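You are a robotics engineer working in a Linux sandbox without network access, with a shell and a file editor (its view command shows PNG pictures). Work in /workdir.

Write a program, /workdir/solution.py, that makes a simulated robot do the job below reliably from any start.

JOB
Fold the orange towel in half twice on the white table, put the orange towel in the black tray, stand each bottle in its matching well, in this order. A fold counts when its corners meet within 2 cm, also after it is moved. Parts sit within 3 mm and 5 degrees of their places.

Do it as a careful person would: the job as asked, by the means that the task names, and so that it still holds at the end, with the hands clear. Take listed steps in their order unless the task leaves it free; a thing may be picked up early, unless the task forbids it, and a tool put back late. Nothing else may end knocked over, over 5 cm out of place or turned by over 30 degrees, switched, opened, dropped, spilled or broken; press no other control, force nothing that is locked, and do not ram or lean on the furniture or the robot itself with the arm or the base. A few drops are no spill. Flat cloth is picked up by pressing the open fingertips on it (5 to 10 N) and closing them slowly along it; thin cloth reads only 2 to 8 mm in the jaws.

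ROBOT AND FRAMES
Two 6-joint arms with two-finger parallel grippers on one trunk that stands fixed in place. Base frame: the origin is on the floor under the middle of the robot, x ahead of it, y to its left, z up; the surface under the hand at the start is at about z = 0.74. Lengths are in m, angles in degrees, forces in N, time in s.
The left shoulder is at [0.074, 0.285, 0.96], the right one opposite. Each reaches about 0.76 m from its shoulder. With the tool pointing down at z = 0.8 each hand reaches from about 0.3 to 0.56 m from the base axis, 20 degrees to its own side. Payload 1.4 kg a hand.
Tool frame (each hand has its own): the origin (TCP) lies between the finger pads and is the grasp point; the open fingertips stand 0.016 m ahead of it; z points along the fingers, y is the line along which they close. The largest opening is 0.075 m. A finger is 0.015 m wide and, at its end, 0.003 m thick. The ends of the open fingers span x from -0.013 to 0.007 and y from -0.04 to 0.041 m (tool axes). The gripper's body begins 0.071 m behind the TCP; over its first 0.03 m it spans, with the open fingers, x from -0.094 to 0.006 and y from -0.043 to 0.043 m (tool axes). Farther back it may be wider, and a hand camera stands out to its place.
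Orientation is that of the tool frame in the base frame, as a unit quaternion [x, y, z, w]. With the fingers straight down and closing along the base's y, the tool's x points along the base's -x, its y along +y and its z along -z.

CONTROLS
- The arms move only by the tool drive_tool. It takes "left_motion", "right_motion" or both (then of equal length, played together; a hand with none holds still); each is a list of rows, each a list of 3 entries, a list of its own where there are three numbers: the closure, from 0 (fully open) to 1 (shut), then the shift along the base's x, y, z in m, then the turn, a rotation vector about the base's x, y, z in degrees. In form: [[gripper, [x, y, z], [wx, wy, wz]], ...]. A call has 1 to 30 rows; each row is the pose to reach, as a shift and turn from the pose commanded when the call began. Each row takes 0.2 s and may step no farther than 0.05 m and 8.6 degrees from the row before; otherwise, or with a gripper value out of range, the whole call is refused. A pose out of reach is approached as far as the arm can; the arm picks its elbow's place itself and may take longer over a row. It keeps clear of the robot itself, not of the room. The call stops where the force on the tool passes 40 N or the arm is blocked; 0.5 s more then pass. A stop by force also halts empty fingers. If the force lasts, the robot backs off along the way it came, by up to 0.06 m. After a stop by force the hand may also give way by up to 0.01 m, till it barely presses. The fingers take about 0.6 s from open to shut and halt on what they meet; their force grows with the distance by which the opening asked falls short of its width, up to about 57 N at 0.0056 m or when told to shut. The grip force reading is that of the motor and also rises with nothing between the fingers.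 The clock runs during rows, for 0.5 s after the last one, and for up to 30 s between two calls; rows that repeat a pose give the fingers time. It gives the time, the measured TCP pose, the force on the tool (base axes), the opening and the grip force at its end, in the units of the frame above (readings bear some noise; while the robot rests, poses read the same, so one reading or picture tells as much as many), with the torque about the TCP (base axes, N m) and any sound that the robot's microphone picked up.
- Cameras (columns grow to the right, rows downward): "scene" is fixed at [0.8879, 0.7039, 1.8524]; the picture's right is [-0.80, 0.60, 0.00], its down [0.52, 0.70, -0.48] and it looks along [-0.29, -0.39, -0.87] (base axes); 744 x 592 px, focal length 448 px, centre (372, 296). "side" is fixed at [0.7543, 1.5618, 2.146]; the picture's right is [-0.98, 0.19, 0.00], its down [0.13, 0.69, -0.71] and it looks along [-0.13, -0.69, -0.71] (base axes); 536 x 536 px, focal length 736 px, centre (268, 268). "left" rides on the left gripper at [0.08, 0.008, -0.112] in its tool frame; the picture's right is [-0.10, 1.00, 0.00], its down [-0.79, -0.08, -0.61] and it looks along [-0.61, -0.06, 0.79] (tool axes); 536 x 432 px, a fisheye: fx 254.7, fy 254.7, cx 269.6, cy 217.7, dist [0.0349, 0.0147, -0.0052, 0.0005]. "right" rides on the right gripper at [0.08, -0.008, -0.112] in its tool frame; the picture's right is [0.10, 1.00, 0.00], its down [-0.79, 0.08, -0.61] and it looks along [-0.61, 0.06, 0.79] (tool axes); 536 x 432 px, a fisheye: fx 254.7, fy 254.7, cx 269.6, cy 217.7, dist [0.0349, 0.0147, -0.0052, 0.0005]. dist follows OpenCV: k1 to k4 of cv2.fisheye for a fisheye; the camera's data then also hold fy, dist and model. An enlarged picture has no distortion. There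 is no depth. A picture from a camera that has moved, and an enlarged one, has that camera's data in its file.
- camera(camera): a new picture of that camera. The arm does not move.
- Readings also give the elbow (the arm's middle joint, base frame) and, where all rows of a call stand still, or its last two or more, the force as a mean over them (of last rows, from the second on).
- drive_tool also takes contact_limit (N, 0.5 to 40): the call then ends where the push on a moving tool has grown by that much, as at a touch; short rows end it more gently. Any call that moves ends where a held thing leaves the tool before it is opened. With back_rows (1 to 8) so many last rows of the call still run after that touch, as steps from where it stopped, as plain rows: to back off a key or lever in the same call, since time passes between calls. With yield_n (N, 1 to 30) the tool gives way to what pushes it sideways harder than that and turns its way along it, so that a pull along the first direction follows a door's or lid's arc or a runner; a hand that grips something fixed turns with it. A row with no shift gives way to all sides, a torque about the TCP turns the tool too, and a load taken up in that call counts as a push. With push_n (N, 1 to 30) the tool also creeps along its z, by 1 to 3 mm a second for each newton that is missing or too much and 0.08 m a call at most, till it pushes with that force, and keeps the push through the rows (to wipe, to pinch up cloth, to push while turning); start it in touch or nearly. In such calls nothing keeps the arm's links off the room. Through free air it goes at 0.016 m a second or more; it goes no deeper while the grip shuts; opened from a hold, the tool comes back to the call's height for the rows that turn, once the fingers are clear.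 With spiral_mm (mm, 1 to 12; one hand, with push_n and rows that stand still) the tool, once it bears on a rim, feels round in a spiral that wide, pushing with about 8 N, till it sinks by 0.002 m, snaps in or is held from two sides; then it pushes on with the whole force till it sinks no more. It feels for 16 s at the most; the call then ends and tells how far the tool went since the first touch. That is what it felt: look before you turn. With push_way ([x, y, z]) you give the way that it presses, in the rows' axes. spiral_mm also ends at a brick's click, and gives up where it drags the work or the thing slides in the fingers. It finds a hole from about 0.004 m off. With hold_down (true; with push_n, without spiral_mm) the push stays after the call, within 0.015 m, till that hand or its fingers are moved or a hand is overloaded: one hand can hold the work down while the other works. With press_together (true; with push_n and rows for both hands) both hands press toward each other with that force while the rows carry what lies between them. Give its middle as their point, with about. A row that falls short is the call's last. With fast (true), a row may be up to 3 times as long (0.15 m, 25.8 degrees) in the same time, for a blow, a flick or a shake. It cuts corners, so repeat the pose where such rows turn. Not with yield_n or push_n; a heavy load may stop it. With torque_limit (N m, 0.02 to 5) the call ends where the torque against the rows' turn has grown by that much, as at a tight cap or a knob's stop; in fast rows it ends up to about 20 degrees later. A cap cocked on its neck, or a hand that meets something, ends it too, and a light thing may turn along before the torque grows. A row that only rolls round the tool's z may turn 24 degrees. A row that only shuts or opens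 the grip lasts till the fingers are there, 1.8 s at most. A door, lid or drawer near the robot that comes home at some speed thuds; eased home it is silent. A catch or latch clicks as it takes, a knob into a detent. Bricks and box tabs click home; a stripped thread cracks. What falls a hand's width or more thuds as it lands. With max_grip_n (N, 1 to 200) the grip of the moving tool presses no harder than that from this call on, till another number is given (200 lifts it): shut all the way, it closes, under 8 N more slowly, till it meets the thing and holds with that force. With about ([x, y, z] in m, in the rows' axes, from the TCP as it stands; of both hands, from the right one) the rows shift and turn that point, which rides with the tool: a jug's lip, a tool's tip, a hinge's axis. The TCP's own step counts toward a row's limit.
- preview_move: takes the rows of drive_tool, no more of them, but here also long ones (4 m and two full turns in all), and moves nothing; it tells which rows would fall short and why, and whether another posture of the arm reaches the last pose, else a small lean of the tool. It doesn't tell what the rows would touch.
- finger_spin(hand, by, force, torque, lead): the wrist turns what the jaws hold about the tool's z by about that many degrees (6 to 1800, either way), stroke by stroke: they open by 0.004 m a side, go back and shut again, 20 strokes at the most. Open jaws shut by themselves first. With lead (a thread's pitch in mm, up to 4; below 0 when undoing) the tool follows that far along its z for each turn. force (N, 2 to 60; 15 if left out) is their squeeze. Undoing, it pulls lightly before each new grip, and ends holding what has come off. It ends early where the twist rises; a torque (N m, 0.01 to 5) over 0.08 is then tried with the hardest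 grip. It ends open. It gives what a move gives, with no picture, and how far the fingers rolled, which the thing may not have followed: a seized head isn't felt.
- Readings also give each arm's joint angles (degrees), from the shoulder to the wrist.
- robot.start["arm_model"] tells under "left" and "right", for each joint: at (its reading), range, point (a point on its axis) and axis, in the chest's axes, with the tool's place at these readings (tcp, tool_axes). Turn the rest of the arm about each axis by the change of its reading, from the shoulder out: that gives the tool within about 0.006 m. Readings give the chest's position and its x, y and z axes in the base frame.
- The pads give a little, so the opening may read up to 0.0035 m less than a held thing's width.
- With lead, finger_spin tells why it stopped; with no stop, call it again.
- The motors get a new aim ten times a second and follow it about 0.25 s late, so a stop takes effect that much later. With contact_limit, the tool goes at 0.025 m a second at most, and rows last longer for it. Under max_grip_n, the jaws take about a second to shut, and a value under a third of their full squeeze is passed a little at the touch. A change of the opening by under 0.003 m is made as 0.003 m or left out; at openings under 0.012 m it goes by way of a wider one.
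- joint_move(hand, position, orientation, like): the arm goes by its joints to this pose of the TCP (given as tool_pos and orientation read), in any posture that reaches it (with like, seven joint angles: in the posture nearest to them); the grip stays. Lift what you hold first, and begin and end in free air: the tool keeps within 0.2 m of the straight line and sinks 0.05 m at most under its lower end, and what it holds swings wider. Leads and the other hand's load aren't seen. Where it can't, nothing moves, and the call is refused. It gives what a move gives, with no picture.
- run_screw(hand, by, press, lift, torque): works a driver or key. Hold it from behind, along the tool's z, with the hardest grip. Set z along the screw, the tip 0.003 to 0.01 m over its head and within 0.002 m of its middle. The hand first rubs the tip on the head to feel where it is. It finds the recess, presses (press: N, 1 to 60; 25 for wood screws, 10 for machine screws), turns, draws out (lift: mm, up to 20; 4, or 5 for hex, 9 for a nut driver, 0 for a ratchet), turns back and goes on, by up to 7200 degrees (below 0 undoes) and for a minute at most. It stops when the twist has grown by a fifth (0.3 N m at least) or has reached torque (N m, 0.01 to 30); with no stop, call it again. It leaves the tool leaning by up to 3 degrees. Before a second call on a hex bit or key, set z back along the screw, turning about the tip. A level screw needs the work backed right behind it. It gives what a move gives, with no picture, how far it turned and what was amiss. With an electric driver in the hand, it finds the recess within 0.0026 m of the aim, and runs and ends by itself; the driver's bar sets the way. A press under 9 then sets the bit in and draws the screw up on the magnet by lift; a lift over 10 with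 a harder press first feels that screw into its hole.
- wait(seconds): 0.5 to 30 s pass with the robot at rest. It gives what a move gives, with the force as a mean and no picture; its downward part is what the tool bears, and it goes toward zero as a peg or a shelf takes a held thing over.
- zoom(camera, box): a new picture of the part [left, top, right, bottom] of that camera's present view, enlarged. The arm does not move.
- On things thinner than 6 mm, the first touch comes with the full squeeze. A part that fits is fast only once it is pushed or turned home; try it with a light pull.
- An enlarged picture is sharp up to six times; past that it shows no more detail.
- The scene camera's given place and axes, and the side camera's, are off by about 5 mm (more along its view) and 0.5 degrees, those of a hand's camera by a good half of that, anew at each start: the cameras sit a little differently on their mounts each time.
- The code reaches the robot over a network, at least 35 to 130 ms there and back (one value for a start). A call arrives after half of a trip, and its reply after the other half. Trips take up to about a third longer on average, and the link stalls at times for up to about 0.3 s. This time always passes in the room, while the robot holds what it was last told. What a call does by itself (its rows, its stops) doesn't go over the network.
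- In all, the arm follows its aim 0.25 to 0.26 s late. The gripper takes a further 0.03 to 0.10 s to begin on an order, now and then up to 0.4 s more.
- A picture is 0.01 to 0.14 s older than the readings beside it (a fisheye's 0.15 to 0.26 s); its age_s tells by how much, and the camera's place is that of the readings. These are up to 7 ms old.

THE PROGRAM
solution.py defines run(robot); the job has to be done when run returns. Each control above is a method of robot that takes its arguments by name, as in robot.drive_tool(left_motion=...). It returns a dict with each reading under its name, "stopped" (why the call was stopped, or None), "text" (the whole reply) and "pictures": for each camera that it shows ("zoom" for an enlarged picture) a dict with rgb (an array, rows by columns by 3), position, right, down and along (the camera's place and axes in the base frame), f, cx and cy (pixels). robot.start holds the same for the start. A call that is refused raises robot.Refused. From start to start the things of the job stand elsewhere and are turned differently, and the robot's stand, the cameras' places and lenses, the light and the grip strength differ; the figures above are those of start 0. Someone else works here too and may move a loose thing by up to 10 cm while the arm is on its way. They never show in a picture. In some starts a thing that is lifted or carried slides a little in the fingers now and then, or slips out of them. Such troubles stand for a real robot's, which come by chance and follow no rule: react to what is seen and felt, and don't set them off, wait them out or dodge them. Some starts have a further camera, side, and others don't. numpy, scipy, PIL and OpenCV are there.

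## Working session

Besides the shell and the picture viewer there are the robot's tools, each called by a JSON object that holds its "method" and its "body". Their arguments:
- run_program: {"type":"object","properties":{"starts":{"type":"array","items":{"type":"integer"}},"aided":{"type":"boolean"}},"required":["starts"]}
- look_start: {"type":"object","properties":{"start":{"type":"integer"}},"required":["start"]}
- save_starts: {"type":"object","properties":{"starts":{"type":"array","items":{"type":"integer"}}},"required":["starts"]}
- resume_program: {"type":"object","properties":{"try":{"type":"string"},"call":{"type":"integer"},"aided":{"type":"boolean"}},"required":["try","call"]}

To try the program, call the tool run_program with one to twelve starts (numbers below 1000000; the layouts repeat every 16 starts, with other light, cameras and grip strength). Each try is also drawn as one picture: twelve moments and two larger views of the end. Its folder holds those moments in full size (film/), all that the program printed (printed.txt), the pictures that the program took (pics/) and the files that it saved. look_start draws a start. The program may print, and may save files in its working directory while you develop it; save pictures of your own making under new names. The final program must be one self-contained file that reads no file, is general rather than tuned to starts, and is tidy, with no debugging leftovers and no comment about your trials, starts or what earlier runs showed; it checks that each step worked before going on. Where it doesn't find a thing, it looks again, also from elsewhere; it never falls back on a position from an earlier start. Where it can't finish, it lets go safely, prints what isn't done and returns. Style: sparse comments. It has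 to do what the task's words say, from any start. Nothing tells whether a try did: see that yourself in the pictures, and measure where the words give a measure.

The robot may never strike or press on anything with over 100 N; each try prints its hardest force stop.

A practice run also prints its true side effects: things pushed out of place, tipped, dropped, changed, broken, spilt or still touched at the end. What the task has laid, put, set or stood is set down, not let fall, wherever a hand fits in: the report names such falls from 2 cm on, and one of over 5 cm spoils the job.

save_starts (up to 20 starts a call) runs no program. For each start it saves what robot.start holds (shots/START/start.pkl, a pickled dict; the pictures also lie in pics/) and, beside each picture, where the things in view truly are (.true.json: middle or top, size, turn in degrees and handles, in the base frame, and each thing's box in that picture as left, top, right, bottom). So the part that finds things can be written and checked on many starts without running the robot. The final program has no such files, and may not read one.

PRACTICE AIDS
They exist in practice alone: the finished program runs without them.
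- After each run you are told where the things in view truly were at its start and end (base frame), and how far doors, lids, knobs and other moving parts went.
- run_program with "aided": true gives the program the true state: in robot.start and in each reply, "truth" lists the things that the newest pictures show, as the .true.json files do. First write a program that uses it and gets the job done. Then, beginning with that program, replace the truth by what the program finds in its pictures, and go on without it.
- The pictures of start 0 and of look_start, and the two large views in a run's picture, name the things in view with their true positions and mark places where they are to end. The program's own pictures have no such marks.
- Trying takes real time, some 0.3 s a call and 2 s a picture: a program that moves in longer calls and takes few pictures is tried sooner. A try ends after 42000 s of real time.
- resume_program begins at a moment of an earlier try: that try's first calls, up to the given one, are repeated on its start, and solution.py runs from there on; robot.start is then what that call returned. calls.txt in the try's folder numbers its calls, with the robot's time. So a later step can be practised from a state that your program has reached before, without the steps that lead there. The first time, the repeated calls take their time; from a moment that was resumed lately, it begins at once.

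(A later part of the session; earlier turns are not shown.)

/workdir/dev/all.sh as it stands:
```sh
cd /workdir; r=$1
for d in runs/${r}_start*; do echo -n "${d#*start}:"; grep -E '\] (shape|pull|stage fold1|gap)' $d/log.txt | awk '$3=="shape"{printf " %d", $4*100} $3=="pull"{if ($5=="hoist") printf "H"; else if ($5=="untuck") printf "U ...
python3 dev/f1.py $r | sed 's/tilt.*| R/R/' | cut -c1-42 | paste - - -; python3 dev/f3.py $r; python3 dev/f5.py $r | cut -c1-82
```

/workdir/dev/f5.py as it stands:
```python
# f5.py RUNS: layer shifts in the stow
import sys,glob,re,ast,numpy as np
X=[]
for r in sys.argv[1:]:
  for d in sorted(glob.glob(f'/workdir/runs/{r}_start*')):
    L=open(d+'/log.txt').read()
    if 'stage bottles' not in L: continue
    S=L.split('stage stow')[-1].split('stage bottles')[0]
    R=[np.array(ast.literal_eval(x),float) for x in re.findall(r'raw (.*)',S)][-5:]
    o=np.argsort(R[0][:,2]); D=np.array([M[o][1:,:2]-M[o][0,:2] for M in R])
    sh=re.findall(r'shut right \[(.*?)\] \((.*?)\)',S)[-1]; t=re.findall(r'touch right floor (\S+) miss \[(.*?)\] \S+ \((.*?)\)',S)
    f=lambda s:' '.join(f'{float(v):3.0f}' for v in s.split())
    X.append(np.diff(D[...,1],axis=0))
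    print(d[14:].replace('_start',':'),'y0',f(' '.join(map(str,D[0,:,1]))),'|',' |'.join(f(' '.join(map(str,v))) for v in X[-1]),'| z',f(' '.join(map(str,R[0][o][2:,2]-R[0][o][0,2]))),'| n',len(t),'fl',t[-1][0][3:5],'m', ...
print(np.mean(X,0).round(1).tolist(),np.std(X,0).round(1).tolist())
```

```bash
cd /workdir && bash dev/all.sh 151
```

```text
193: 31 63 71 68 86 78U 71 76 68 81 81 84 79 78 82U 72 73 72 68 93 90 91 94 FOLD [ 4.5  1.  10. ] 51 49 [15.   6.9 16.7] 26 26
195: 32 61 76 82 95 FOLD [ 1.5  1.  12. ] 51 49 [ 5.   8.7 25.5] 26 25
196: 33 57 70 75 94 FOLD [ 3.   1.5 13. ] 51 48 [ 5.1 11.   9.2] 26 26
197: 29 58 75 94 FOLD [ 0.6  2.5 13.5] 50 49 [6.  9.  9.2] 26 26 26
198: 33 71 88 92 FOLD [-3.4  1.  10.5] 50 48 [-0.1  9.5 36.5] 26H 32 33 38 40 43 47 48 54 53 50H 30 30 37 37 37 37 36 38 36 31H 27 27 28 27 31 32 39 41 37 39H 33 33 49 51 58 52 57 60 48 57H 36
     [233 p60] setback the corners do not meet
     [796 p160] setback the fingers did not catch the towel
     [1100 p210] crash Traceback (most recent call last):
     AssertionError: too many calls
199: 31 56 75 91 94 FOLD [-3.3 30.  33.5] 49 48 [ 6.9 18.5 28.5] 25 26 25
201: 32 69 84 87 78U 81 91 92 FOLD [-3.6 38.  24.5] 49H 33 33 37 36 35 35 36 39 38 38H 29 31 35 33 42 48 50 53 53 56H 36 35 39 43 42 42 42 43 43 43H 38 38 39 39 40 41 41 41 42 42H 37
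     [135 p28] setback the fingers did not catch the towel
     [246 p53] setback the corners do not meet
     [337 p69] setback the fingers did not catch the towel
     [1100 p201] crash Traceback (most recent call last):
     AssertionError: too many calls
203: 31 55 77 80 77 93 FOLD [1.7 1.  7. ] 50 47 [ 6.8 11.  15. ] 26 26
207: 31 76 90 97 FOLD [-1.9 11.5  8.5] 50 49 [ 2.1  9.  13.5] 26 25 25
208: 33 66 69 90 89 FOLD [ 2.   1.  14.5] 51 49 [ 4.7  6.5 15.2] 27 27
     [432 p108] setback the white bottle left the fingers
210: 30 62 68 85 92 92 87U 56 57 57 57 89 94 96 FOLD [17.1  1.5  7. ] 51 50 [34.4  9.  14.5] 27H 34 36 34 34 34 34 31 35 36 37H 29 31 34 35 38 31 35 35 31 33H 34 35 35 35 33 40 38 39 39 41H 35 36
     [444 p97] setback the corners do not meet
     [1100 p212] crash Traceback (most recent call last):
     AssertionError: too many calls
216: 37 62 74 80 79 88U 73 70 70 71 94 95 93 FOLD [1.8 1.  6. ] 51 49 [ 6.5 10.  13.5] 27 26
     [571 p131] setback the yellow bottle is not where it was
151:193 R   -2  -12   7  L   12  -15  16 z	151:195 R   -2   -8   7  L    0  -15  11 z	151:196 R    1   -6   6  L    4  -18  13 z
151:197 R   -1   -9  11  L    2  -16  12 z	151:198 R    2   -8  12  L    2  -15   9 z	151:199 R  -57  -18  14  L  -64  -14  12 z
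151:203 R    3   -5  11  L    4   -9   8 z	151:207 R  -10   -3  14  L    2  -10  10 z	151:208 R   -2  -11   2  L   10  -18  12 z
151:210 R    0    0  18  L    2   -8  12 z	151:216 R    1   -4  15  L   -2   -7   6 z	
151:196  10 |   7, -0   9, -4   2, -7 | 187 192 0.94 ; 189 189 0.95 | end 13
151:197  13 |   9,  1  12, -5   5,-11 | 186 193 0.95 ; 186 191 0.94 ; 188 191 0.94 | end 13
151:207  15 |   4, -7  -1,  0  -9,  2 | 186 188 0.96 ; 184 186 0.94 ; 185 185 0.96 | end 23
151:203  16 |   5,  4  11, -2  -3,  6 | 191 193 0.93 ; 191 192 0.92 | end 15
151:216  16 |   4,  4  11, -6  -0,  5 | 190 194 0.94 ; 189 191 0.94 | end 15
151:208  21 |  13, -5  18, -8  11,-17 | 191 194 0.94 ; 192 195 0.94 | end 18
151:193  23 |  12, -4  23, -0  10,-12 | 186 194 0.94 ; 182 196 0.94 | end 18
151:195  26 |   7, -2   4, -1 -19, -2 | 187 193 0.94 ; 187 187 0.94 | end 23
151:199  88 |   6,-62 -18,-55 -39, 13 | 191 196 0.88 ; 195 195 0.87 ; 190 194 0.89 | end 78
mean [ 7.5 -1.1 10.9 -3.4 -0.5 -4.7] sd [3.2 3.8 7.  2.8 9.4 8. ]
151:193 y0  12  23  10 |   0  -1  -4 | -3  -4   0 | -1   0  -6 |  0   0   0 | z   
151:195 y0   5   1 -22 |   1  -2  -2 | -1  -3   6 | -4  -1  -5 |  0   0   1 | z  1
151:196 y0   7   9   0 |   0   0   0 |  1   2   4 |  0   0   1 |  0   1   0 | z  1
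151:197 y0  10  11   1 |   0   0  -3 | -2   0   4 | -5  -3  -8 |  0  -1   0 | z  1
151:199 y0  43  20  43 |   6   2   4 |-15 -12  -9 |  5   8   7 | -1   1   1 | z  1
151:203 y0   5  11  -4 |  -1   0  -3 |  1  -2   2 | -5  -3  -3 |  0   0   0 | z  1
151:207 y0   3  -3 -13 |   0  -2  -5 | -1  -5  -4 | -3  -1  -1 |  1   1   1 | z  1
151:208 y0  13  18  12 |  -1   0  -2 | -1   0  -3 |  0  -2  -5 |  0   0   0 | z  1
151:216 y0   2   8  -6 |   0   1  -3 |  1  -3   4 | -4  -5  -6 |  0   0   1 | z  1
[[0.6, -0.2, -2.0], [-2.2, -3.0, 0.4], [-1.9, -0.8, -2.9], [0.0, 0.2, 0.4]] [[2.0,
```

```bash
cd /workdir && cat dev/dbg2.py; cat dev/p.py; awk '/stage fold1/{f=1} f{print} /stage fold_along/{exit}' runs/151_start199/log.txt | cut -c1-260
```

```text
import os, pickle, traceback
np.set_printoptions(precision=4, suppress=True, linewidth=200)
_log = open('log.txt', 'a', buffering=1)
_state = {'t': 0, 'calls': 0, 'pic': 0, 'marks': []}


def rig_force(arm):
    return arm.rig.last[arm.hand + '_contact_force']


def stack(C):
    M = (1000 * C).round().astype(int)
    print('   raw', M.tolist(), file=_log)
    if max(dist(p, q) for p in C for q in C) > 0.3 and np.ptp(C[:, 0]) > np.ptp(C[:, 1]):
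        M = M[np.argsort(M[:, 0])]
        return [v.tolist() for pair in (M[:2], M[2:]) for pair in [pair[np.argsort(pair[:, 2])]] for v in (pair[0], pair[1] - pair[0])]
    if max(dist(p, q) for p in C for q in C) < 0.1:
        M = M[_state.get('order', np.argsort(M[:, 2]))]
        return ('ALL', round(1000 * max(dist(p[:2], q[:2]) for p in C for q in C)), M[0].tolist(), (M[1:] - M[0]).tolist())
    M = M[np.argsort(M[:, 1])]
    out = []
    for pair in (M[:2], M[2:]):
        pair = pair[np.argsort(pair[:, 2])]
        out += [pair[0].tolist(), (pair[1] - pair[0]).tolist()]
    return out


NAMES = {'green': 'wax', 'yellow': 'compound', 'blue': 'sealant', 'red': 'polish', 'white': 'glaze'}


def true_of(name):
    return next((t for t in _state.get('all', []) if t['name'] == name and 'centre' in t), None)


def _fmt(a):
    if isinstance(a, Bottle):
        t = true_of(NAMES[a.colour] + ' bottle')
        return f'foot {_fmt(1000 * a.foot)} err {t and _fmt(1000 * (a.point(a.height / 2) - t["centre"]))}'
    if isinstance(a, (float, np.floating)):
        return f'{a:.4f}'
    if isinstance(a, np.ndarray) and a.size and np.abs(a).max() > 1.5:
        return str(a.round(1))
    if isinstance(a, (list, tuple)):
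        return '(' + ' '.join(_fmt(b) for b in a) + ')'
    return str(a)


def LOG(tag, *a):
    if tag == 'call':
        arm, astray = a
        known = ('time', 'left_', 'right_', 'chest', 'left joints', 'right joints', 'stops so far')
        ex = ' | '.join(l for l in arm.rig.last['text'].split('\n') if not l.startswith(known))
        if not (ex or astray):
            return
        a = (arm.hand, 'astray' if astray else '', 1000 * (arm.pos - arm.aim), round(angle(arm.rot, arm.aim_rot), 1), ex[:160])
    if tag in ('shape', 'pull'):
        _state['marks'].append((_state['pic'], tag, (a[0].rim, a[0].hidden, [tuple(c) for c in a[0].corners]) if tag == 'shape' else (a[0][1], tuple(a[0][2]), a[0][3])))
        pickle.dump(_state['marks'], open('marks.pkl', 'wb'))
        a = (a[0].area / SIDE ** 2, a[0].hidden.mean(), _state.get('towel')) if tag == 'shape' else (a[0][0], a[0][1], a[0][2].tip, a[0][2].clean, a[0][3])
    if tag == 'view':
        return keep_view(a[0], [a[1]], args=a[2:])
    if tag == 'gap' and _state.get('corners') is not None:
        a = (*a, stack(_state['corners']))
    if tag == 'order':
        if _state.get('corners') is not None:
            _state['order'] = np.argsort(_state['corners'][:, 2])
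        return
    if tag == 'keep':
        rig, tray = a
        pickle.dump(({x.hand: (x.offsets, x.mount) for x in (rig.left, rig.right)}, vars(tray)), open(f'/workdir/dev/starts/{start_no()}_cal.pkl', 'wb'))
        return
    if tag == 'hang' and not _state.get('hang'):
        return
    if tag in ('snap', 'hang'):
        tag = 'snap'
        if not _state.get('aided'):
            return
        rig, P, half = a
        if 'scene' not in _state:
            _state['scene'] = View(rig.robot.start['pictures']['scene'], 255.0)
        v = _state['scene']
        c, h = v.project(P), half * v.f / ((P - v.pos) @ v.rot[:, 2])
        H, W = v.rgb.shape[:2]
        rig.robot.zoom(camera='scene', box=[int(max(0, c[0] - h * W / H)), int(max(0, c[1] - h)), int(min(W, c[0] + h * W / H)), int(min(H, c[1] + h))])
        C = _state.get('corners')
        a = () if C is None else stack(C)
    if tag == 'stub':
        arm, out = a
        seen = tip_near(arm.look(), arm.tips[:2], out, arm.tips[2] + 0.003, 0.04)
        C = _state['corners']
        a = (arm.hand, None if seen is None else 1000 * (seen - arm.tips[:2]), 1000 * (C[np.linalg.norm(C - arm.tips, axis=1).argmin()] - arm.tips))
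    if tag == 'side':
        if not _state.get('close'):
            return
        a[0].robot.zoom(camera='left', box=[90, 10, 450, 300])
        tag, a = 'snap', stack(_state['corners'])
    if tag == 'landed':
        if not _state.get('close'):
            return
        for arm in (a[0].left, a[0].right)[:3 - len(a)]:
            arm.look([150, 110, 390, 303])
        a = [round(arm.lowest - arm.floor, 4) for arm in (a[0].left, a[0].right)]
    if tag == 'sight':
        b, t = true_of(NAMES[a[-1]] + ' bottle'), true_of('black tray')
        if b and t:
            well = np.array(t['centre']) + turn(UP, t['yaw'] + 90) @ [(a[-2] - 2) * WELL_PITCH, WELL_ROW, 0.015]
            a = (*a[:-2], 'true', 1000 * (well - at(b['centre'], b['foot_top_z'][0])), b['tilt'])
    if tag == 'placed':
        b, t = true_of(NAMES[a[1]] + ' bottle'), true_of('black tray')
        a = (a[1], b and (b['centre'], b['tilt']), t and (t['centre'], t['yaw']))
    if tag == 'truth':
        a = (*a, _state.get('towel'))
    print(f"[{_state['calls']} p{_state['pic']}]", tag, *map(_fmt, a), file=_log)


class Proxy:
    def __init__(self, robot):
        self._r, self.Refused = robot, robot.Refused
        self.start = robot.start
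        _state['aided'] = 'truth' in self.start
        if self.start['time'] > 0.1:
            self.start.update(robot.wait(seconds=0.5))
            _state['aided'] = True
            self.start.update(pickle.load(open(f'/workdir/dev/starts/{start_no()}.pkl', 'rb')))
        else:
            os.makedirs('/workdir/dev/starts', exist_ok=True)
            pickle.dump({k: self.start[k] for k in ('arm_model', 'pictures')}, open(f'/workdir/dev/starts/{start_no()}.pkl', 'wb'))

    def __getattr__(self, name):
        def call(**k):
            assert _state['calls'] < _state.get('most', 1100), 'too many calls'
            r = getattr(self._r, name)(**k)
            _state['calls'] += 1
            _state['t'] = r.get('time', _state['t'])
            if name in ('camera', 'zoom'):
                _state['pic'] += 1
                _state['all'] = r.get('truth', [])
                for t in r.get('truth', []):
                    if t['name'] == 'black tray' and 'centre' in t:
                        if dist(t['centre'], _state.setdefault('tray', t['centre'])) > 0.0015:
                            LOG('traymoved', 1000 * (np.array(t['centre']) - _state['tray']))
                            _state['tray'] = t['centre']
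                    if t['name'] == 'orange towel' and 'own_corners' in t:
                        _state['corners'] = np.array(t['own_corners'])
                        _state['towel'] = (1000 * _state['corners'][:, :2]).round().astype(int).tolist(), t['lies_open']
            return r
        return call


def start_no():
    return int(os.getcwd().split('start')[-1].split('_')[0])


def resumed(robot):
    rig = Rig(robot)
    arms, tray = pickle.load(open(f'/workdir/dev/starts/{start_no()}_cal.pkl', 'rb'))
    for arm in (rig.left, rig.right):
        arm.offsets, arm.mount = arms[arm.hand]
        arm.aim, arm.aim_rot = arm.pos, arm.rot
    t = Tray(tray['middle'], 0)
    vars(t).update(tray)
    return rig, t


_run = run


def run(robot):
    try:
        globals().get('stage', _run)(Proxy(robot))
        LOG('end', _state['t'])
    except Exception:
        LOG('crash', traceback.format_exc())


def cached(robot):
    if robot.start['time'] < 0.1 and not os.path.exists(f'/workdir/dev/starts/{start_no()}_cal.pkl'):
        rig = Rig(robot)
        return rig, true_arms(rig)
    rig, tray = resumed(robot)
    if robot.start['time'] < 0.1:
        rig.left.park()
        rig.right.park()
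    return rig, tray


def keep_view(name, views, **more):
    pickle.dump(dict(views=[(v.pos, v.rot, v.f, v.c, v.k, v.rgb.astype(np.float16), v.clear) for v in views], corners=_state.get('corners'), **more), open(f'{name}_{_state["pic"]}.pkl', 'wb'))
# p.py cols width RUN:START n n a-b ... : montage of pictures by ordinal
exec(open('/workdir/dev/off.py').read())
ims=[]
for a in sys.argv[3:]:
    if ':' in a: P,name=pics(a),a; continue
    r=[int(v) for v in a.split('-')]
    for n in range(r[0],min(r[-1]+1,len(P))):
        im=np.ascontiguousarray(cv2.imread(P[n])[...,::-1]); w=int(sys.argv[2])
        im=cv2.resize(im,(w,im.shape[0]*w//im.shape[1]),interpolation=cv2.INTER_AREA)
        cv2.putText(im,f'{name} p{n}',(3,14),0,.5,(0,255,255),1); ims.append(im)
save(ims,int(sys.argv[1]))
[109 p23] stage fold1
[114 p24] hover right [2.7 3.8]
[118 p25] touch right floor 0.7471 miss [ 3.4 -8.2] False (-0.8000 -1.3000 6.5000)
[123 p26] touch right floor 0.7472 miss [ 0.5 -2. ] False (-1.0000 -0.9000 4.2000)
[125 p26] shut right [ 7.2 10.7  4.9] (-0.2000 0.0000 3.4000)
[126 p26] held right 0.0044
[130 p27] hover left [-8.3 -3.7]
[134 p28] touch left floor 0.7390 miss [0.2067 0.9186] False (-2.0000 -0.6000 4.9000)
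[136 p28] shut left [10.1  1.5  1.9] (-0.3000 -0.4000 7.2000)
[137 p28] held left 0.0041
[137 p28] insets (0.0273 0.0213) 0.3567 90.9296 (23.9718 -1.0450)
   raw [[359, 471, 766], [375, 141, 759], [676, 138, 751], [663, 495, 743]]
[138 p29] snap (676 138 751) (-301 3 8) (663 495 743) (-304 -24 23)
   raw [[258, 471, 940], [253, 144, 940], [415, 118, 751], [429, 473, 743]]
[141 p30] snap (415 118 751) (-162 26 189) (429 473 743) (-171 -2 197)
[144 p31] lower right [0.42   0.1288] (([0.4159 0.1238] 1.0000))
[146 p32] lower left [0.42   0.4858] (([0.4162 0.4762] 1.0000))
[146 p32] edge 0.3524 89.9426
[150 p33] lower right [-0.9 -5.2] [-2.9 -1.4 -1.8]
[152 p34] lower left [1.6 2.5] [-0.7243  0.4956 -0.729 ]
[153 p34] tips (([-47.7  15.8  16.4] 0.0041 -21 24) ([-52.7 -29.8  14.3] 0.0041 -26 -1))
   raw [[377, 459, 759], [366, 118, 752], [418, 116, 751], [427, 473, 743]]
[154 p35] snap (418 116 751) (-52 2 1) (427 473 743) (-50 -14 16)
   raw [[366, 460, 755], [359, 107, 765], [418, 113, 750], [427, 471, 743]]
[157 p36] snap (418 113 750) (-59 -6 15) (427 471 743) (-61 -11 12)
   raw [[360, 460, 755], [397, 109, 765], [454, 127, 751], [424, 474, 743]]
[169 p39] gap [-3.3 30.  33.5] ((454 127 751) (-57 -18 14) (424 474 743) (-64 -14 12))
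[169 p39] stage fold_along
```

```bash
cd /workdir && for s in 196 201 207; do echo == $s; awk '/stage fold1/{f=1} f{print} /stage fold_along|do not meet/{exit}' runs/151_start$s/log.txt | grep -v raw | cut -c1-200; done; python3 dev/p.py 4 420 151:199 29 35-39 151:196 27 33-37 2>&1 | tail -1
```

```text
== 196
[115 p25] stage fold1
[120 p26] hover right [6.1 4.3]
[124 p27] touch right floor 0.7511 miss [  2.7 -12.3] False (0.4000 -1.3000 6.9000)
[129 p28] touch right floor 0.7512 miss [-1.3816 -1.3878] False (0.2000 -0.4000 4.6000)
[131 p28] shut right [9.  9.2 4.9] (-1.7000 -2.4000 3.2000)
[132 p28] held right 0.0047
[136 p29] hover left [-11.4   1.3]
[140 p30] touch left floor 0.7370 miss [-1.9 -0.3] False (-0.8000 -0.3000 6.4000)
[142 p30] shut left [9.3 1.6 1.9] (1.2000 -0.7000 6.9000)
[143 p30] held left 0.0043
[143 p30] insets (0.0272 0.0206) 0.3583 82.3955 (23.5849 -1.2090)
[144 p31] snap (685 70 750) (-297 53 19) (727 425 743) (-302 32 24)
[147 p32] snap (495 24 750) (-174 18 201) (504 379 743) (-174 -6 205)
[150 p33] lower right [0.4943 0.0324] (([0.5043 0.0302] 1.0000))
[152 p34] lower left [0.4943 0.3894] (([0.4948 0.3878] 1.0000))
[152 p34] edge 0.3577 91.5178
[156 p35] lower right [ 1.0066 -1.3021] [ 0.8 -1.5 -2.3]
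[158 p36] lower left [0.7 1.8] [-0.6 -0.3 -1.6]
[159 p36] tips (([-49.4  11.4  14.1] 0.0047 -14 24) ([-50.9 -30.8  14. ] 0.0043 -19 -1))
[160 p37] snap (498 24 750) (-47 -9 11) (503 380 743) (-48 -16 21)
[163 p38] snap (498 22 750) (0 -5 8) (503 380 743) (2 -18 17)
[175 p41] gap [ 3.   1.5 13. ] ((499 23 749) (1 -6 6) (503 380 743) (4 -18 13))
[175 p41] stage fold_along
== 201
[181 p36] stage fold1
[186 p37] hover right [ 1.8 20.1]
[190 p38] touch right floor 0.7593 miss [ -4.2 -17.5] False (-2.2000 -2.4000 10.4000)
[195 p39] touch right floor 0.7591 miss [ 5.4 -5. ] False (-2.5000 -2.0000 6.1000)
[200 p40] touch right floor 0.7589 miss [-1.6  0.4] False (-1.7000 -2.6000 5.7000)
[202 p40] shut right [11.3 10.3  4.7] (-2.8000 -2.4000 4.4000)
[203 p40] held right 0.0047
[207 p41] hover left [-6.9  0.6]
[211 p42] touch left floor 0.7384 miss [-0.9259  0.097 ] False (0.8000 1.0000 4.2000)
[213 p42] shut left [ 8.6 -1.2  2.9] (-0.8000 -0.1000 5.0000)
[214 p42] held left 0.0047
[214 p42] insets (0.0288 0.0211) 0.3469 70.0099 (27.8077 -1.0518)
[215 p43] snap (669 31 745) (-281 117 19) (784 371 743) (-290 93 27)
[218 p44] snap (497 25 747) (-178 19 197) (496 382 743) (-176 -10 207)
[221 p45] lower right [0.4821 0.0231] (([0.4897 0.0201] 1.0000))
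[223 p46] lower left [0.4821 0.3801] (([0.4854 0.3777] 1.0000))
[223 p46] edge 0.3576 90.6911
[227 p47] lower right [ 2.7 -1.5] [-0.6 -1.8 -1.1]
[229 p48] lower left [1.0534 1.0401] [-2.4 -0.7 -1.6]
[230 p48] tips (([-51.2  15.   13.7] 0.0046 -18 28) ([-53.9 -31.8  16.5] 0.0046 -21 -1))
[231 p49] snap (500 24 747) (-55 -6 13) (490 382 743) (-45 -18 24)
[234 p50] snap (502 23 747) (-64 -12 14) (491 381 743) (-53 -15 12)
[246 p53] gap [-3.6 38.  24.5] ((502 23 746) (-59 -10 21) (494 381 743) (-54 -15 12))
[246 p53] setback the corners do not meet
== 207
[101 p23] stage fold1
[106 p24] hover right [ 1.9 -1.4]
[110 p25] touch right floor 0.7416 miss [ 2.  -4.9] False (1.4000 1.3000 5.7000)
[115 p26] touch right floor 0.7420 miss [-3.  -2.2] False (-0.3000 1.2000 4.6000)
[120 p27] touch right floor 0.7416 miss [-0.8604  0.4665] False (-0.6000 -1.1000 5.1000)
[122 p27] call right  [12.4 18.9 27.2] 5.2000 stopped in row 9 (right hand): the held thing left the tool; the commanded pose is now the measured one
[123 p27] shut right [11.7 14.7 11.4] (1.6000 1.1000 1.1000)
[124 p27] held right 0.0044
[128 p28] hover left [-11.9 -11.2]
[132 p29] touch left floor 0.7399 miss [0.229  1.3523] False (-0.4000 -0.1000 4.5000)
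[134 p29] shut left [7.5 1.1 2.4] (-1.3000 -0.4000 6.5000)
[135 p29] held left 0.0046
[135 p29] insets (0.0289 0.0217) 0.3486 94.5575 (23.1562 -1.1178)
[136 p30] snap (658 143 746) (-306 -8 18) (630 500 746) (-302 -31 26)
[139 p31] snap (439 132 746) (-187 6 190) (440 488 746) (-170 -14 204)
[142 p32] lower right [0.42   0.1313] (([0.4335 0.141 ] 1.0000))
[144 p33] lower left [0.42   0.4883] (([0.4195 0.4962] 1.0000))
[144 p33] edge 0.3555 92.2547
[148 p34] lower right [-0.8105  0.9619] [3.1 4.6 4.5]
[150 p35] lower left [ 0.3284 -0.6993] [-1.2  0.3 -3.6]
[151 p35] tips (([-51.1  10.2  16.1] 0.0044 -17 23) ([-51.8 -29.6  14.6] 0.0046 -25 -1))
[152 p36] snap (441 133 747) (-52 -4 11) (440 488 746) (-50 -12 17)
[155 p37] snap (436 130 745) (-11 -2 15) (440 488 746) (-2 -11 16)
[167 p40] gap [-1.9 11.5  8.5] ((460 137 744) (-10 -3 14) (437 489 744) (2 -10 10))
[167 p40] stage fold_along
```

View /tmp/m.png

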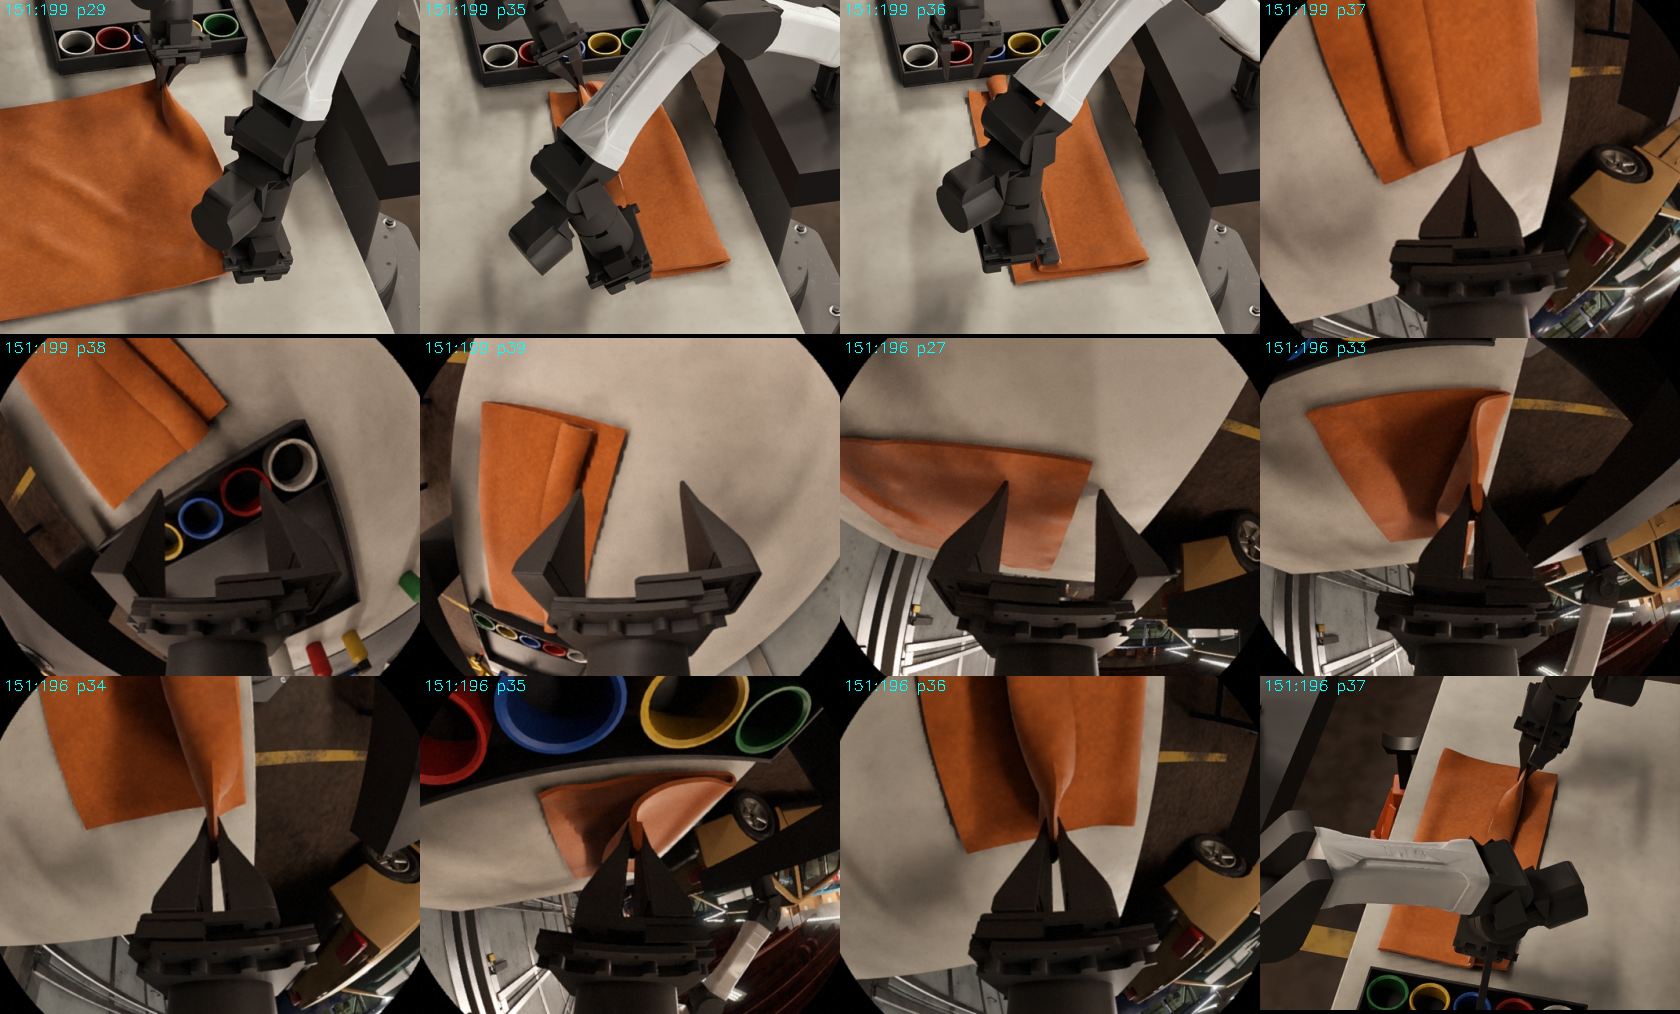

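```bash
cd /workdir && diff -r dev/src_147 dev/src_151; for r in 143 144 145 146 147; do python3 dev/f1.py $r | sed 's/tilt.*| R/R/' | cut -c1-42 | paste - - -; done
```

```text
diff -r dev/src_147/c_things.py dev/src_151/c_things.py
196c196
<         """How fully both shaft and cap are seen in their colours."""
---
>         """How fully both shaft and cap are seen in their colours; a lying cap mirrors what is round it."""
198c198,199
<         return min(view.match([part], feet, 0.35)[0] for part in self.pattern(view, feet, self.axis, sunk)[:2])
---
>         shaft, cap = (view.match([part], feet, 0.35)[0] for part in self.pattern(view, feet, self.axis, sunk)[:2])
>         return min(shaft, cap + 0.35 * (not self.upright and self.colour != 'white'))
diff -r dev/src_147/f_towel.py dev/src_151/f_towel.py
1d0
< MEET = 0.02
6,7c5,6
<                    2: (Hold(0.02, 0.018, 22, 0.075, 0, 28, ROLLED, 0.0, (0.002, -0.001)),
<                        Hold(0.03, 0.027, 12, 0.072, -180, 28, TWO_LAYERS, 0.05, (0.022, 0.004)))}
---
>                    2: (Hold(0.02, 0.018, 22, 0.075, 0, 28, ROLLED, 0.0, (0.003, -0.002)),
>                        Hold(0.03, 0.027, 12, 0.072, -180, 28, TWO_LAYERS, 0.05, (0.0245, 0.004)))}
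82,91c81,85
<     def sight(self, lower, across, radius, folded=False):
<         """The far corners that the hands see from close by."""
<         seen = {}
<         for arm, sign in self.sign.items():
<             view = self.tray.hide_wells(arm.look()) if arm is self.rig.right else arm.look()
<             faces = arm.floor + self.holds[arm].faces + [0, LAYER * self.layers * folded]
<             seen[arm] = corner_near(view, lower[arm], way(across - 90 - 45 * sign), faces, radius)
<             LOG('view', 'sight', view, lower[arm], across - 90 - 45 * sign, self.layers, faces)
<             LOG('lower', arm.hand, None if seen[arm] is None else 1000 * (seen[arm] - lower[arm]), 1000 * (arm.aim - arm.pos))
<         return {arm: tip for arm, tip in seen.items() if tip is not None}
---
>     def sight(self, arm, guess, across, radius, layers_on_top=0):
>         """The far corner as this hand sees it from close by, or None."""
>         view = self.tray.hide_wells(arm.look()) if arm is self.rig.right else arm.look()
>         faces = arm.floor + self.holds[arm].faces + [0, LAYER * layers_on_top]
>         return corner_near(view, guess, way(across - 90 - 45 * self.sign[arm]), faces, radius)
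96c90
<         Gives how far the outline has grown at each corner, as seen from the same pose before and after.
---
>         Gives how far the outline has grown at the left corner, as seen from the same pose before and after.
98c92
<         sag, ahead = {arm: np.zeros(3) for arm in lower}, way(across - 90)
---
>         left, sag, ahead = self.rig.left, {arm: np.zeros(3) for arm in lower}, way(across - 90)
109,110c103,106
<         before = self.sight(lower, across, 0.025)
<         lower.update(before)
---
>         for arm in lower:
>             seen = self.sight(arm, lower[arm], across, 0.025)
>             LOG('lower', arm.hand, None if seen is None else 1000 * (seen - lower[arm]), 1000 * (arm.aim - arm.pos))
>             lower[arm] = lower[arm] if seen is None else seen
122,124c118,121
<         self.rig.together({arm: [leg[arm] for leg in approach] for arm in lower}, 0.015)
<         after = self.sight(lower, across, 0.045, True)
<         return {arm: (after[arm] - before[arm]) @ ahead for arm in before.keys() & after.keys()}
---
>         self.rig.right.park()
>         left.follow([leg[left] for leg in approach], 0.015)
>         seen = self.sight(left, lower[left], across, 0.06, self.layers)
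>         return 0.0 if seen is None else (seen - lower[left]) @ ahead
158,159c155,156
<         gaps, z = [], self.rig.left.floor + 2 * LAYER * self.layers
<         self.rig.right.park()
---
>         left, gaps = self.rig.left, [grown]
>         z = left.floor + 2 * LAYER * self.layers
161,166c158,163
<             view, sides = self.rig.left.peer(lower[arm]), way([across - 90, across - 90 - 90 * sign])
<             LOG('view', 'peer', view, lower[arm], across - 90 - 45 * sign, self.layers, self.rig.left.floor)
<             tip = corner_near(view, lower[arm], unit(sides.sum(0)), [z, z], 0.06)
<             along, aside = (1, 1) if tip is None else (ledge(view, tip, *pair, z) for pair in (sides, sides[::-1]))
<             gaps.append(math.hypot(max(along, grown.get(arm, 0) + 0.005 * (self.holds[arm].faces is TWO_LAYERS)), aside))
<             LOG('gap', arm.hand, 1000 * np.array([along, aside, grown.get(arm, np.nan), gaps[-1]]))
---
>             view, sides = left.peer(lower[arm]), way([across - 90, across - 90 - 90 * sign])
>             LOG('view', 'peer', view, lower[arm], across - 90 - 45 * sign, self.layers, left.floor)
>             tip = corner_near(view, lower[arm], unit(sides.sum(0)), [z, z], 0.07)
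>             if tip is not None:
>                 gaps.append(math.hypot(*(ledge(view, tip, *pair, z) for pair in (sides, sides[::-1]))))
>         LOG('gap', 1000 * np.array(gaps))
201c198
<         self.gaps, self.refolds = {}, 3
---
>         self.gap, self.refolded, self.pulls = 0.0, False, 130
283,284c280,282
<     def drag(self, corner, goal, misses):
<         arm, rot = self.rig.left, self.tip_rot(corner)
---
>     def grab(self, corner, misses):
>         """Pinches a corner with the left hand, farther in if it is ragged or was missed; gives the hand's turn and how far in."""
>         rot = self.tip_rot(corner)
286c284,288
<         pinch(arm, corner, -corner.out * inset, rot, *how)
---
>         pinch(self.rig.left, corner, -corner.out * inset, rot, *how)
>         return rot, inset
> 
>     def drag(self, corner, goal, misses):
>         arm, (rot, inset) = self.rig.left, self.grab(corner, misses)
317,323c319,323
<     def hoist(self, shape):
<         """Hangs the towel from a point of its rim, so that its layers fall apart, and lays it down trailing."""
<         arm = self.rig.left
<         corners = [shape.extreme(way(out)) for out in np.roll((225, 135, 315, 45), -self.hoists)]
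<         corners = [corner for corner in corners if self.tip_rot(corner) is not None]
<         corner = (corners or [Corner(shape.middle, way(0), 0.0, 180.0)])[0]
<         self.hoists += 1
---
>     def hoist(self, shape, misses):
>         """Hangs the towel from a corner, so that its layers fall apart, and lays it down trailing."""
>         corners = [shape.corner(out) for out in np.roll((45, 315, 135, 225), -self.hoists)]
>         corners = [corner for corner in corners if self.tip_rot(corner) is not None] + [Corner(shape.middle, way(0), 0.0, 180.0)]
>         corner = max(corners, key=lambda corner: corner.clean > 0.6)
325,326c325,326
<         pinch(arm, corner, -0.025 * corner.out, self.tip_rot(corner), 0.07, None, 1)
<         rot, legs = arm.aim_rot, [(0.12, 0.2, 0.3), (0.25, 0.27, 0.47), (0.25, 0.27, 0.47)]
---
>         arm, rot, legs = self.rig.left, self.grab(corner, misses)[0], [(0.12, 0.2, 0.3), (0.25, 0.27, 0.47), (0.25, 0.27, 0.47)]
>         self.hoists += 1
332c332
<         self.middle = self.low + 0.18
---
>         self.middle, self.doubled = self.low + 0.18, False
344c344,345
<         for _ in range(50):
---
>         while self.pulls:
>             self.pulls -= 1
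355,356c356,357
<                     self.hoist(shape)
<                     self.doubled, pulled, rumpled = False, [], 0
---
>                     self.hoist(shape, misses)
>                     pulled, rumpled = [], 0
376c377
<         """Makes a fold; where its corners don't meet, the towel has to be spread anew."""
---
>         """Makes a fold; where its corners lie so far apart that one can be taken alone, the towel is spread anew."""
378,380c379,381
<         self.gaps[edge.layers], self.middle = edge.fold(end), end - [SIDE / 4, 0]
<         if self.gaps[edge.layers] > MEET and self.refolds:
<             self.folds, self.doubled, self.refolds = 0, True, self.refolds - 1
---
>         self.gap, self.middle = edge.fold(end), end - [SIDE / 4, 0]
>         if self.gap > 0.034 and not self.refolded:
>             self.folds, self.doubled, self.refolded = 0, True, True
466c467
<         carry(self.rig, {arm: [pose(0.04, 0.05, -20), pose(0, 0.03, -20), pose(-0.05, 0.022, -20), pose(end, 0.02, -20), pose(end, 0.014, 0)]}, 0.02)
---
>         carry(self.rig, {arm: [pose(0.04, 0.05, -27), pose(0, 0.03, -33), pose(-0.05, 0.022, -35), pose(end, 0.02, -35), pose(end, 0.014, -5)]}, 0.02)
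469c470
<         arm.follow([pose(end, 0.014, 0)] * 7 + [pose(end - 0.004, 0.035, 0), pose(end - 0.004, 0.08, 0), pose(end + 0.02, 0.16, 0)], 0.015, max_grip_n=200)
---
>         arm.follow([pose(end, 0.014, -5)] * 7 + [pose(end - 0.004, 0.035, 0), pose(end - 0.004, 0.08, 0), pose(end + 0.02, 0.16, 0)], 0.015, max_grip_n=200)
509c510
<         for _ in range(9):
---
>         for _ in range(7):
diff -r dev/src_147/h_run.py dev/src_151/h_run.py
51a52
>             undone += ['make the corners of the towel meet'] * (towel.gap > 0.022)
145:160 R   -4   -3   5  L    3  -15   9 z	145:161 R   -2  -10   5  L   18  -21  13 z	145:162 R   -1   -2  15  L    1  -10   5 z
145:163 R    1   -6   8  L   -2  -11  10 z	145:164 R   -2   -9   5  L   -3  -16  11 z	145:165 R   -4   -5  13  L  -13  -11   9 z
145:166 R   -2   -5  12  L    3  -12  12 z	145:167 R   -5    0   5  L    4  -13   9 z	145:168 R    4    2  14  L   -5   -9  12 z
145:169 R   -2   -7  17  L    3  -12  13 z	145:170 R   -1    1   8  L    3  -11   9 z	145:171 R  -10   -5   8  L    4  -17  12 z
146:172 R    3    3  11  L    3  -11  15 z	146:173 R   -4   -9   8  L    3  -16  15 z	146:174 R    1   -2  11  L   -4  -13  11 z
146:175 R   -4   -2   6  L   -7  -12  10 z	146:176 R    4  -15  10  L    6  -16  12 z	146:177 R   -7  -15   4  L   10  -18  10 z
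146:178 R    2   -1  12  L    2   -8   8 z	146:179 R    0   -7  10  L   -2  -14   8 z	146:180 R   -3   -6   5  L    2  -13  11 z
146:181 R   -1   -7  12  L    2  -16  10 z	146:184 R    1   -2  10  L   -1   -6   5 z	146:186 R   -7   -9  13  L    4  -17   5 z
147:182 R    2   -8  16  L    7  -14   4 z	147:183 R    1   -1  11  L   -3  -10   9 z	147:185 R   -1   -6  15  L   -3   -8  12 z
147:185 R   -2   -8  11  L    1  -12   9 z	147:188 R   -2  -11   4  L    2  -15  13 z	147:189 R    3   -5  16  L    0  -15  13 z
147:190 R    7   -2  11  L   -1   -9  11 z	147:191 R   -4   -2   6  L    0  -14  14 z	147:192 R   -3  -16   4  L   10  -14  11 z
147:193 R   -6   -8   7  L   -1  -10  11 z	147:194 R   -2  -17   7  L    4  -15   8 z	147:200 R    3  -10  12  L   -2  -12  12 z
147:202 R    1   -2  16  L   -3   -9   6 z		
```

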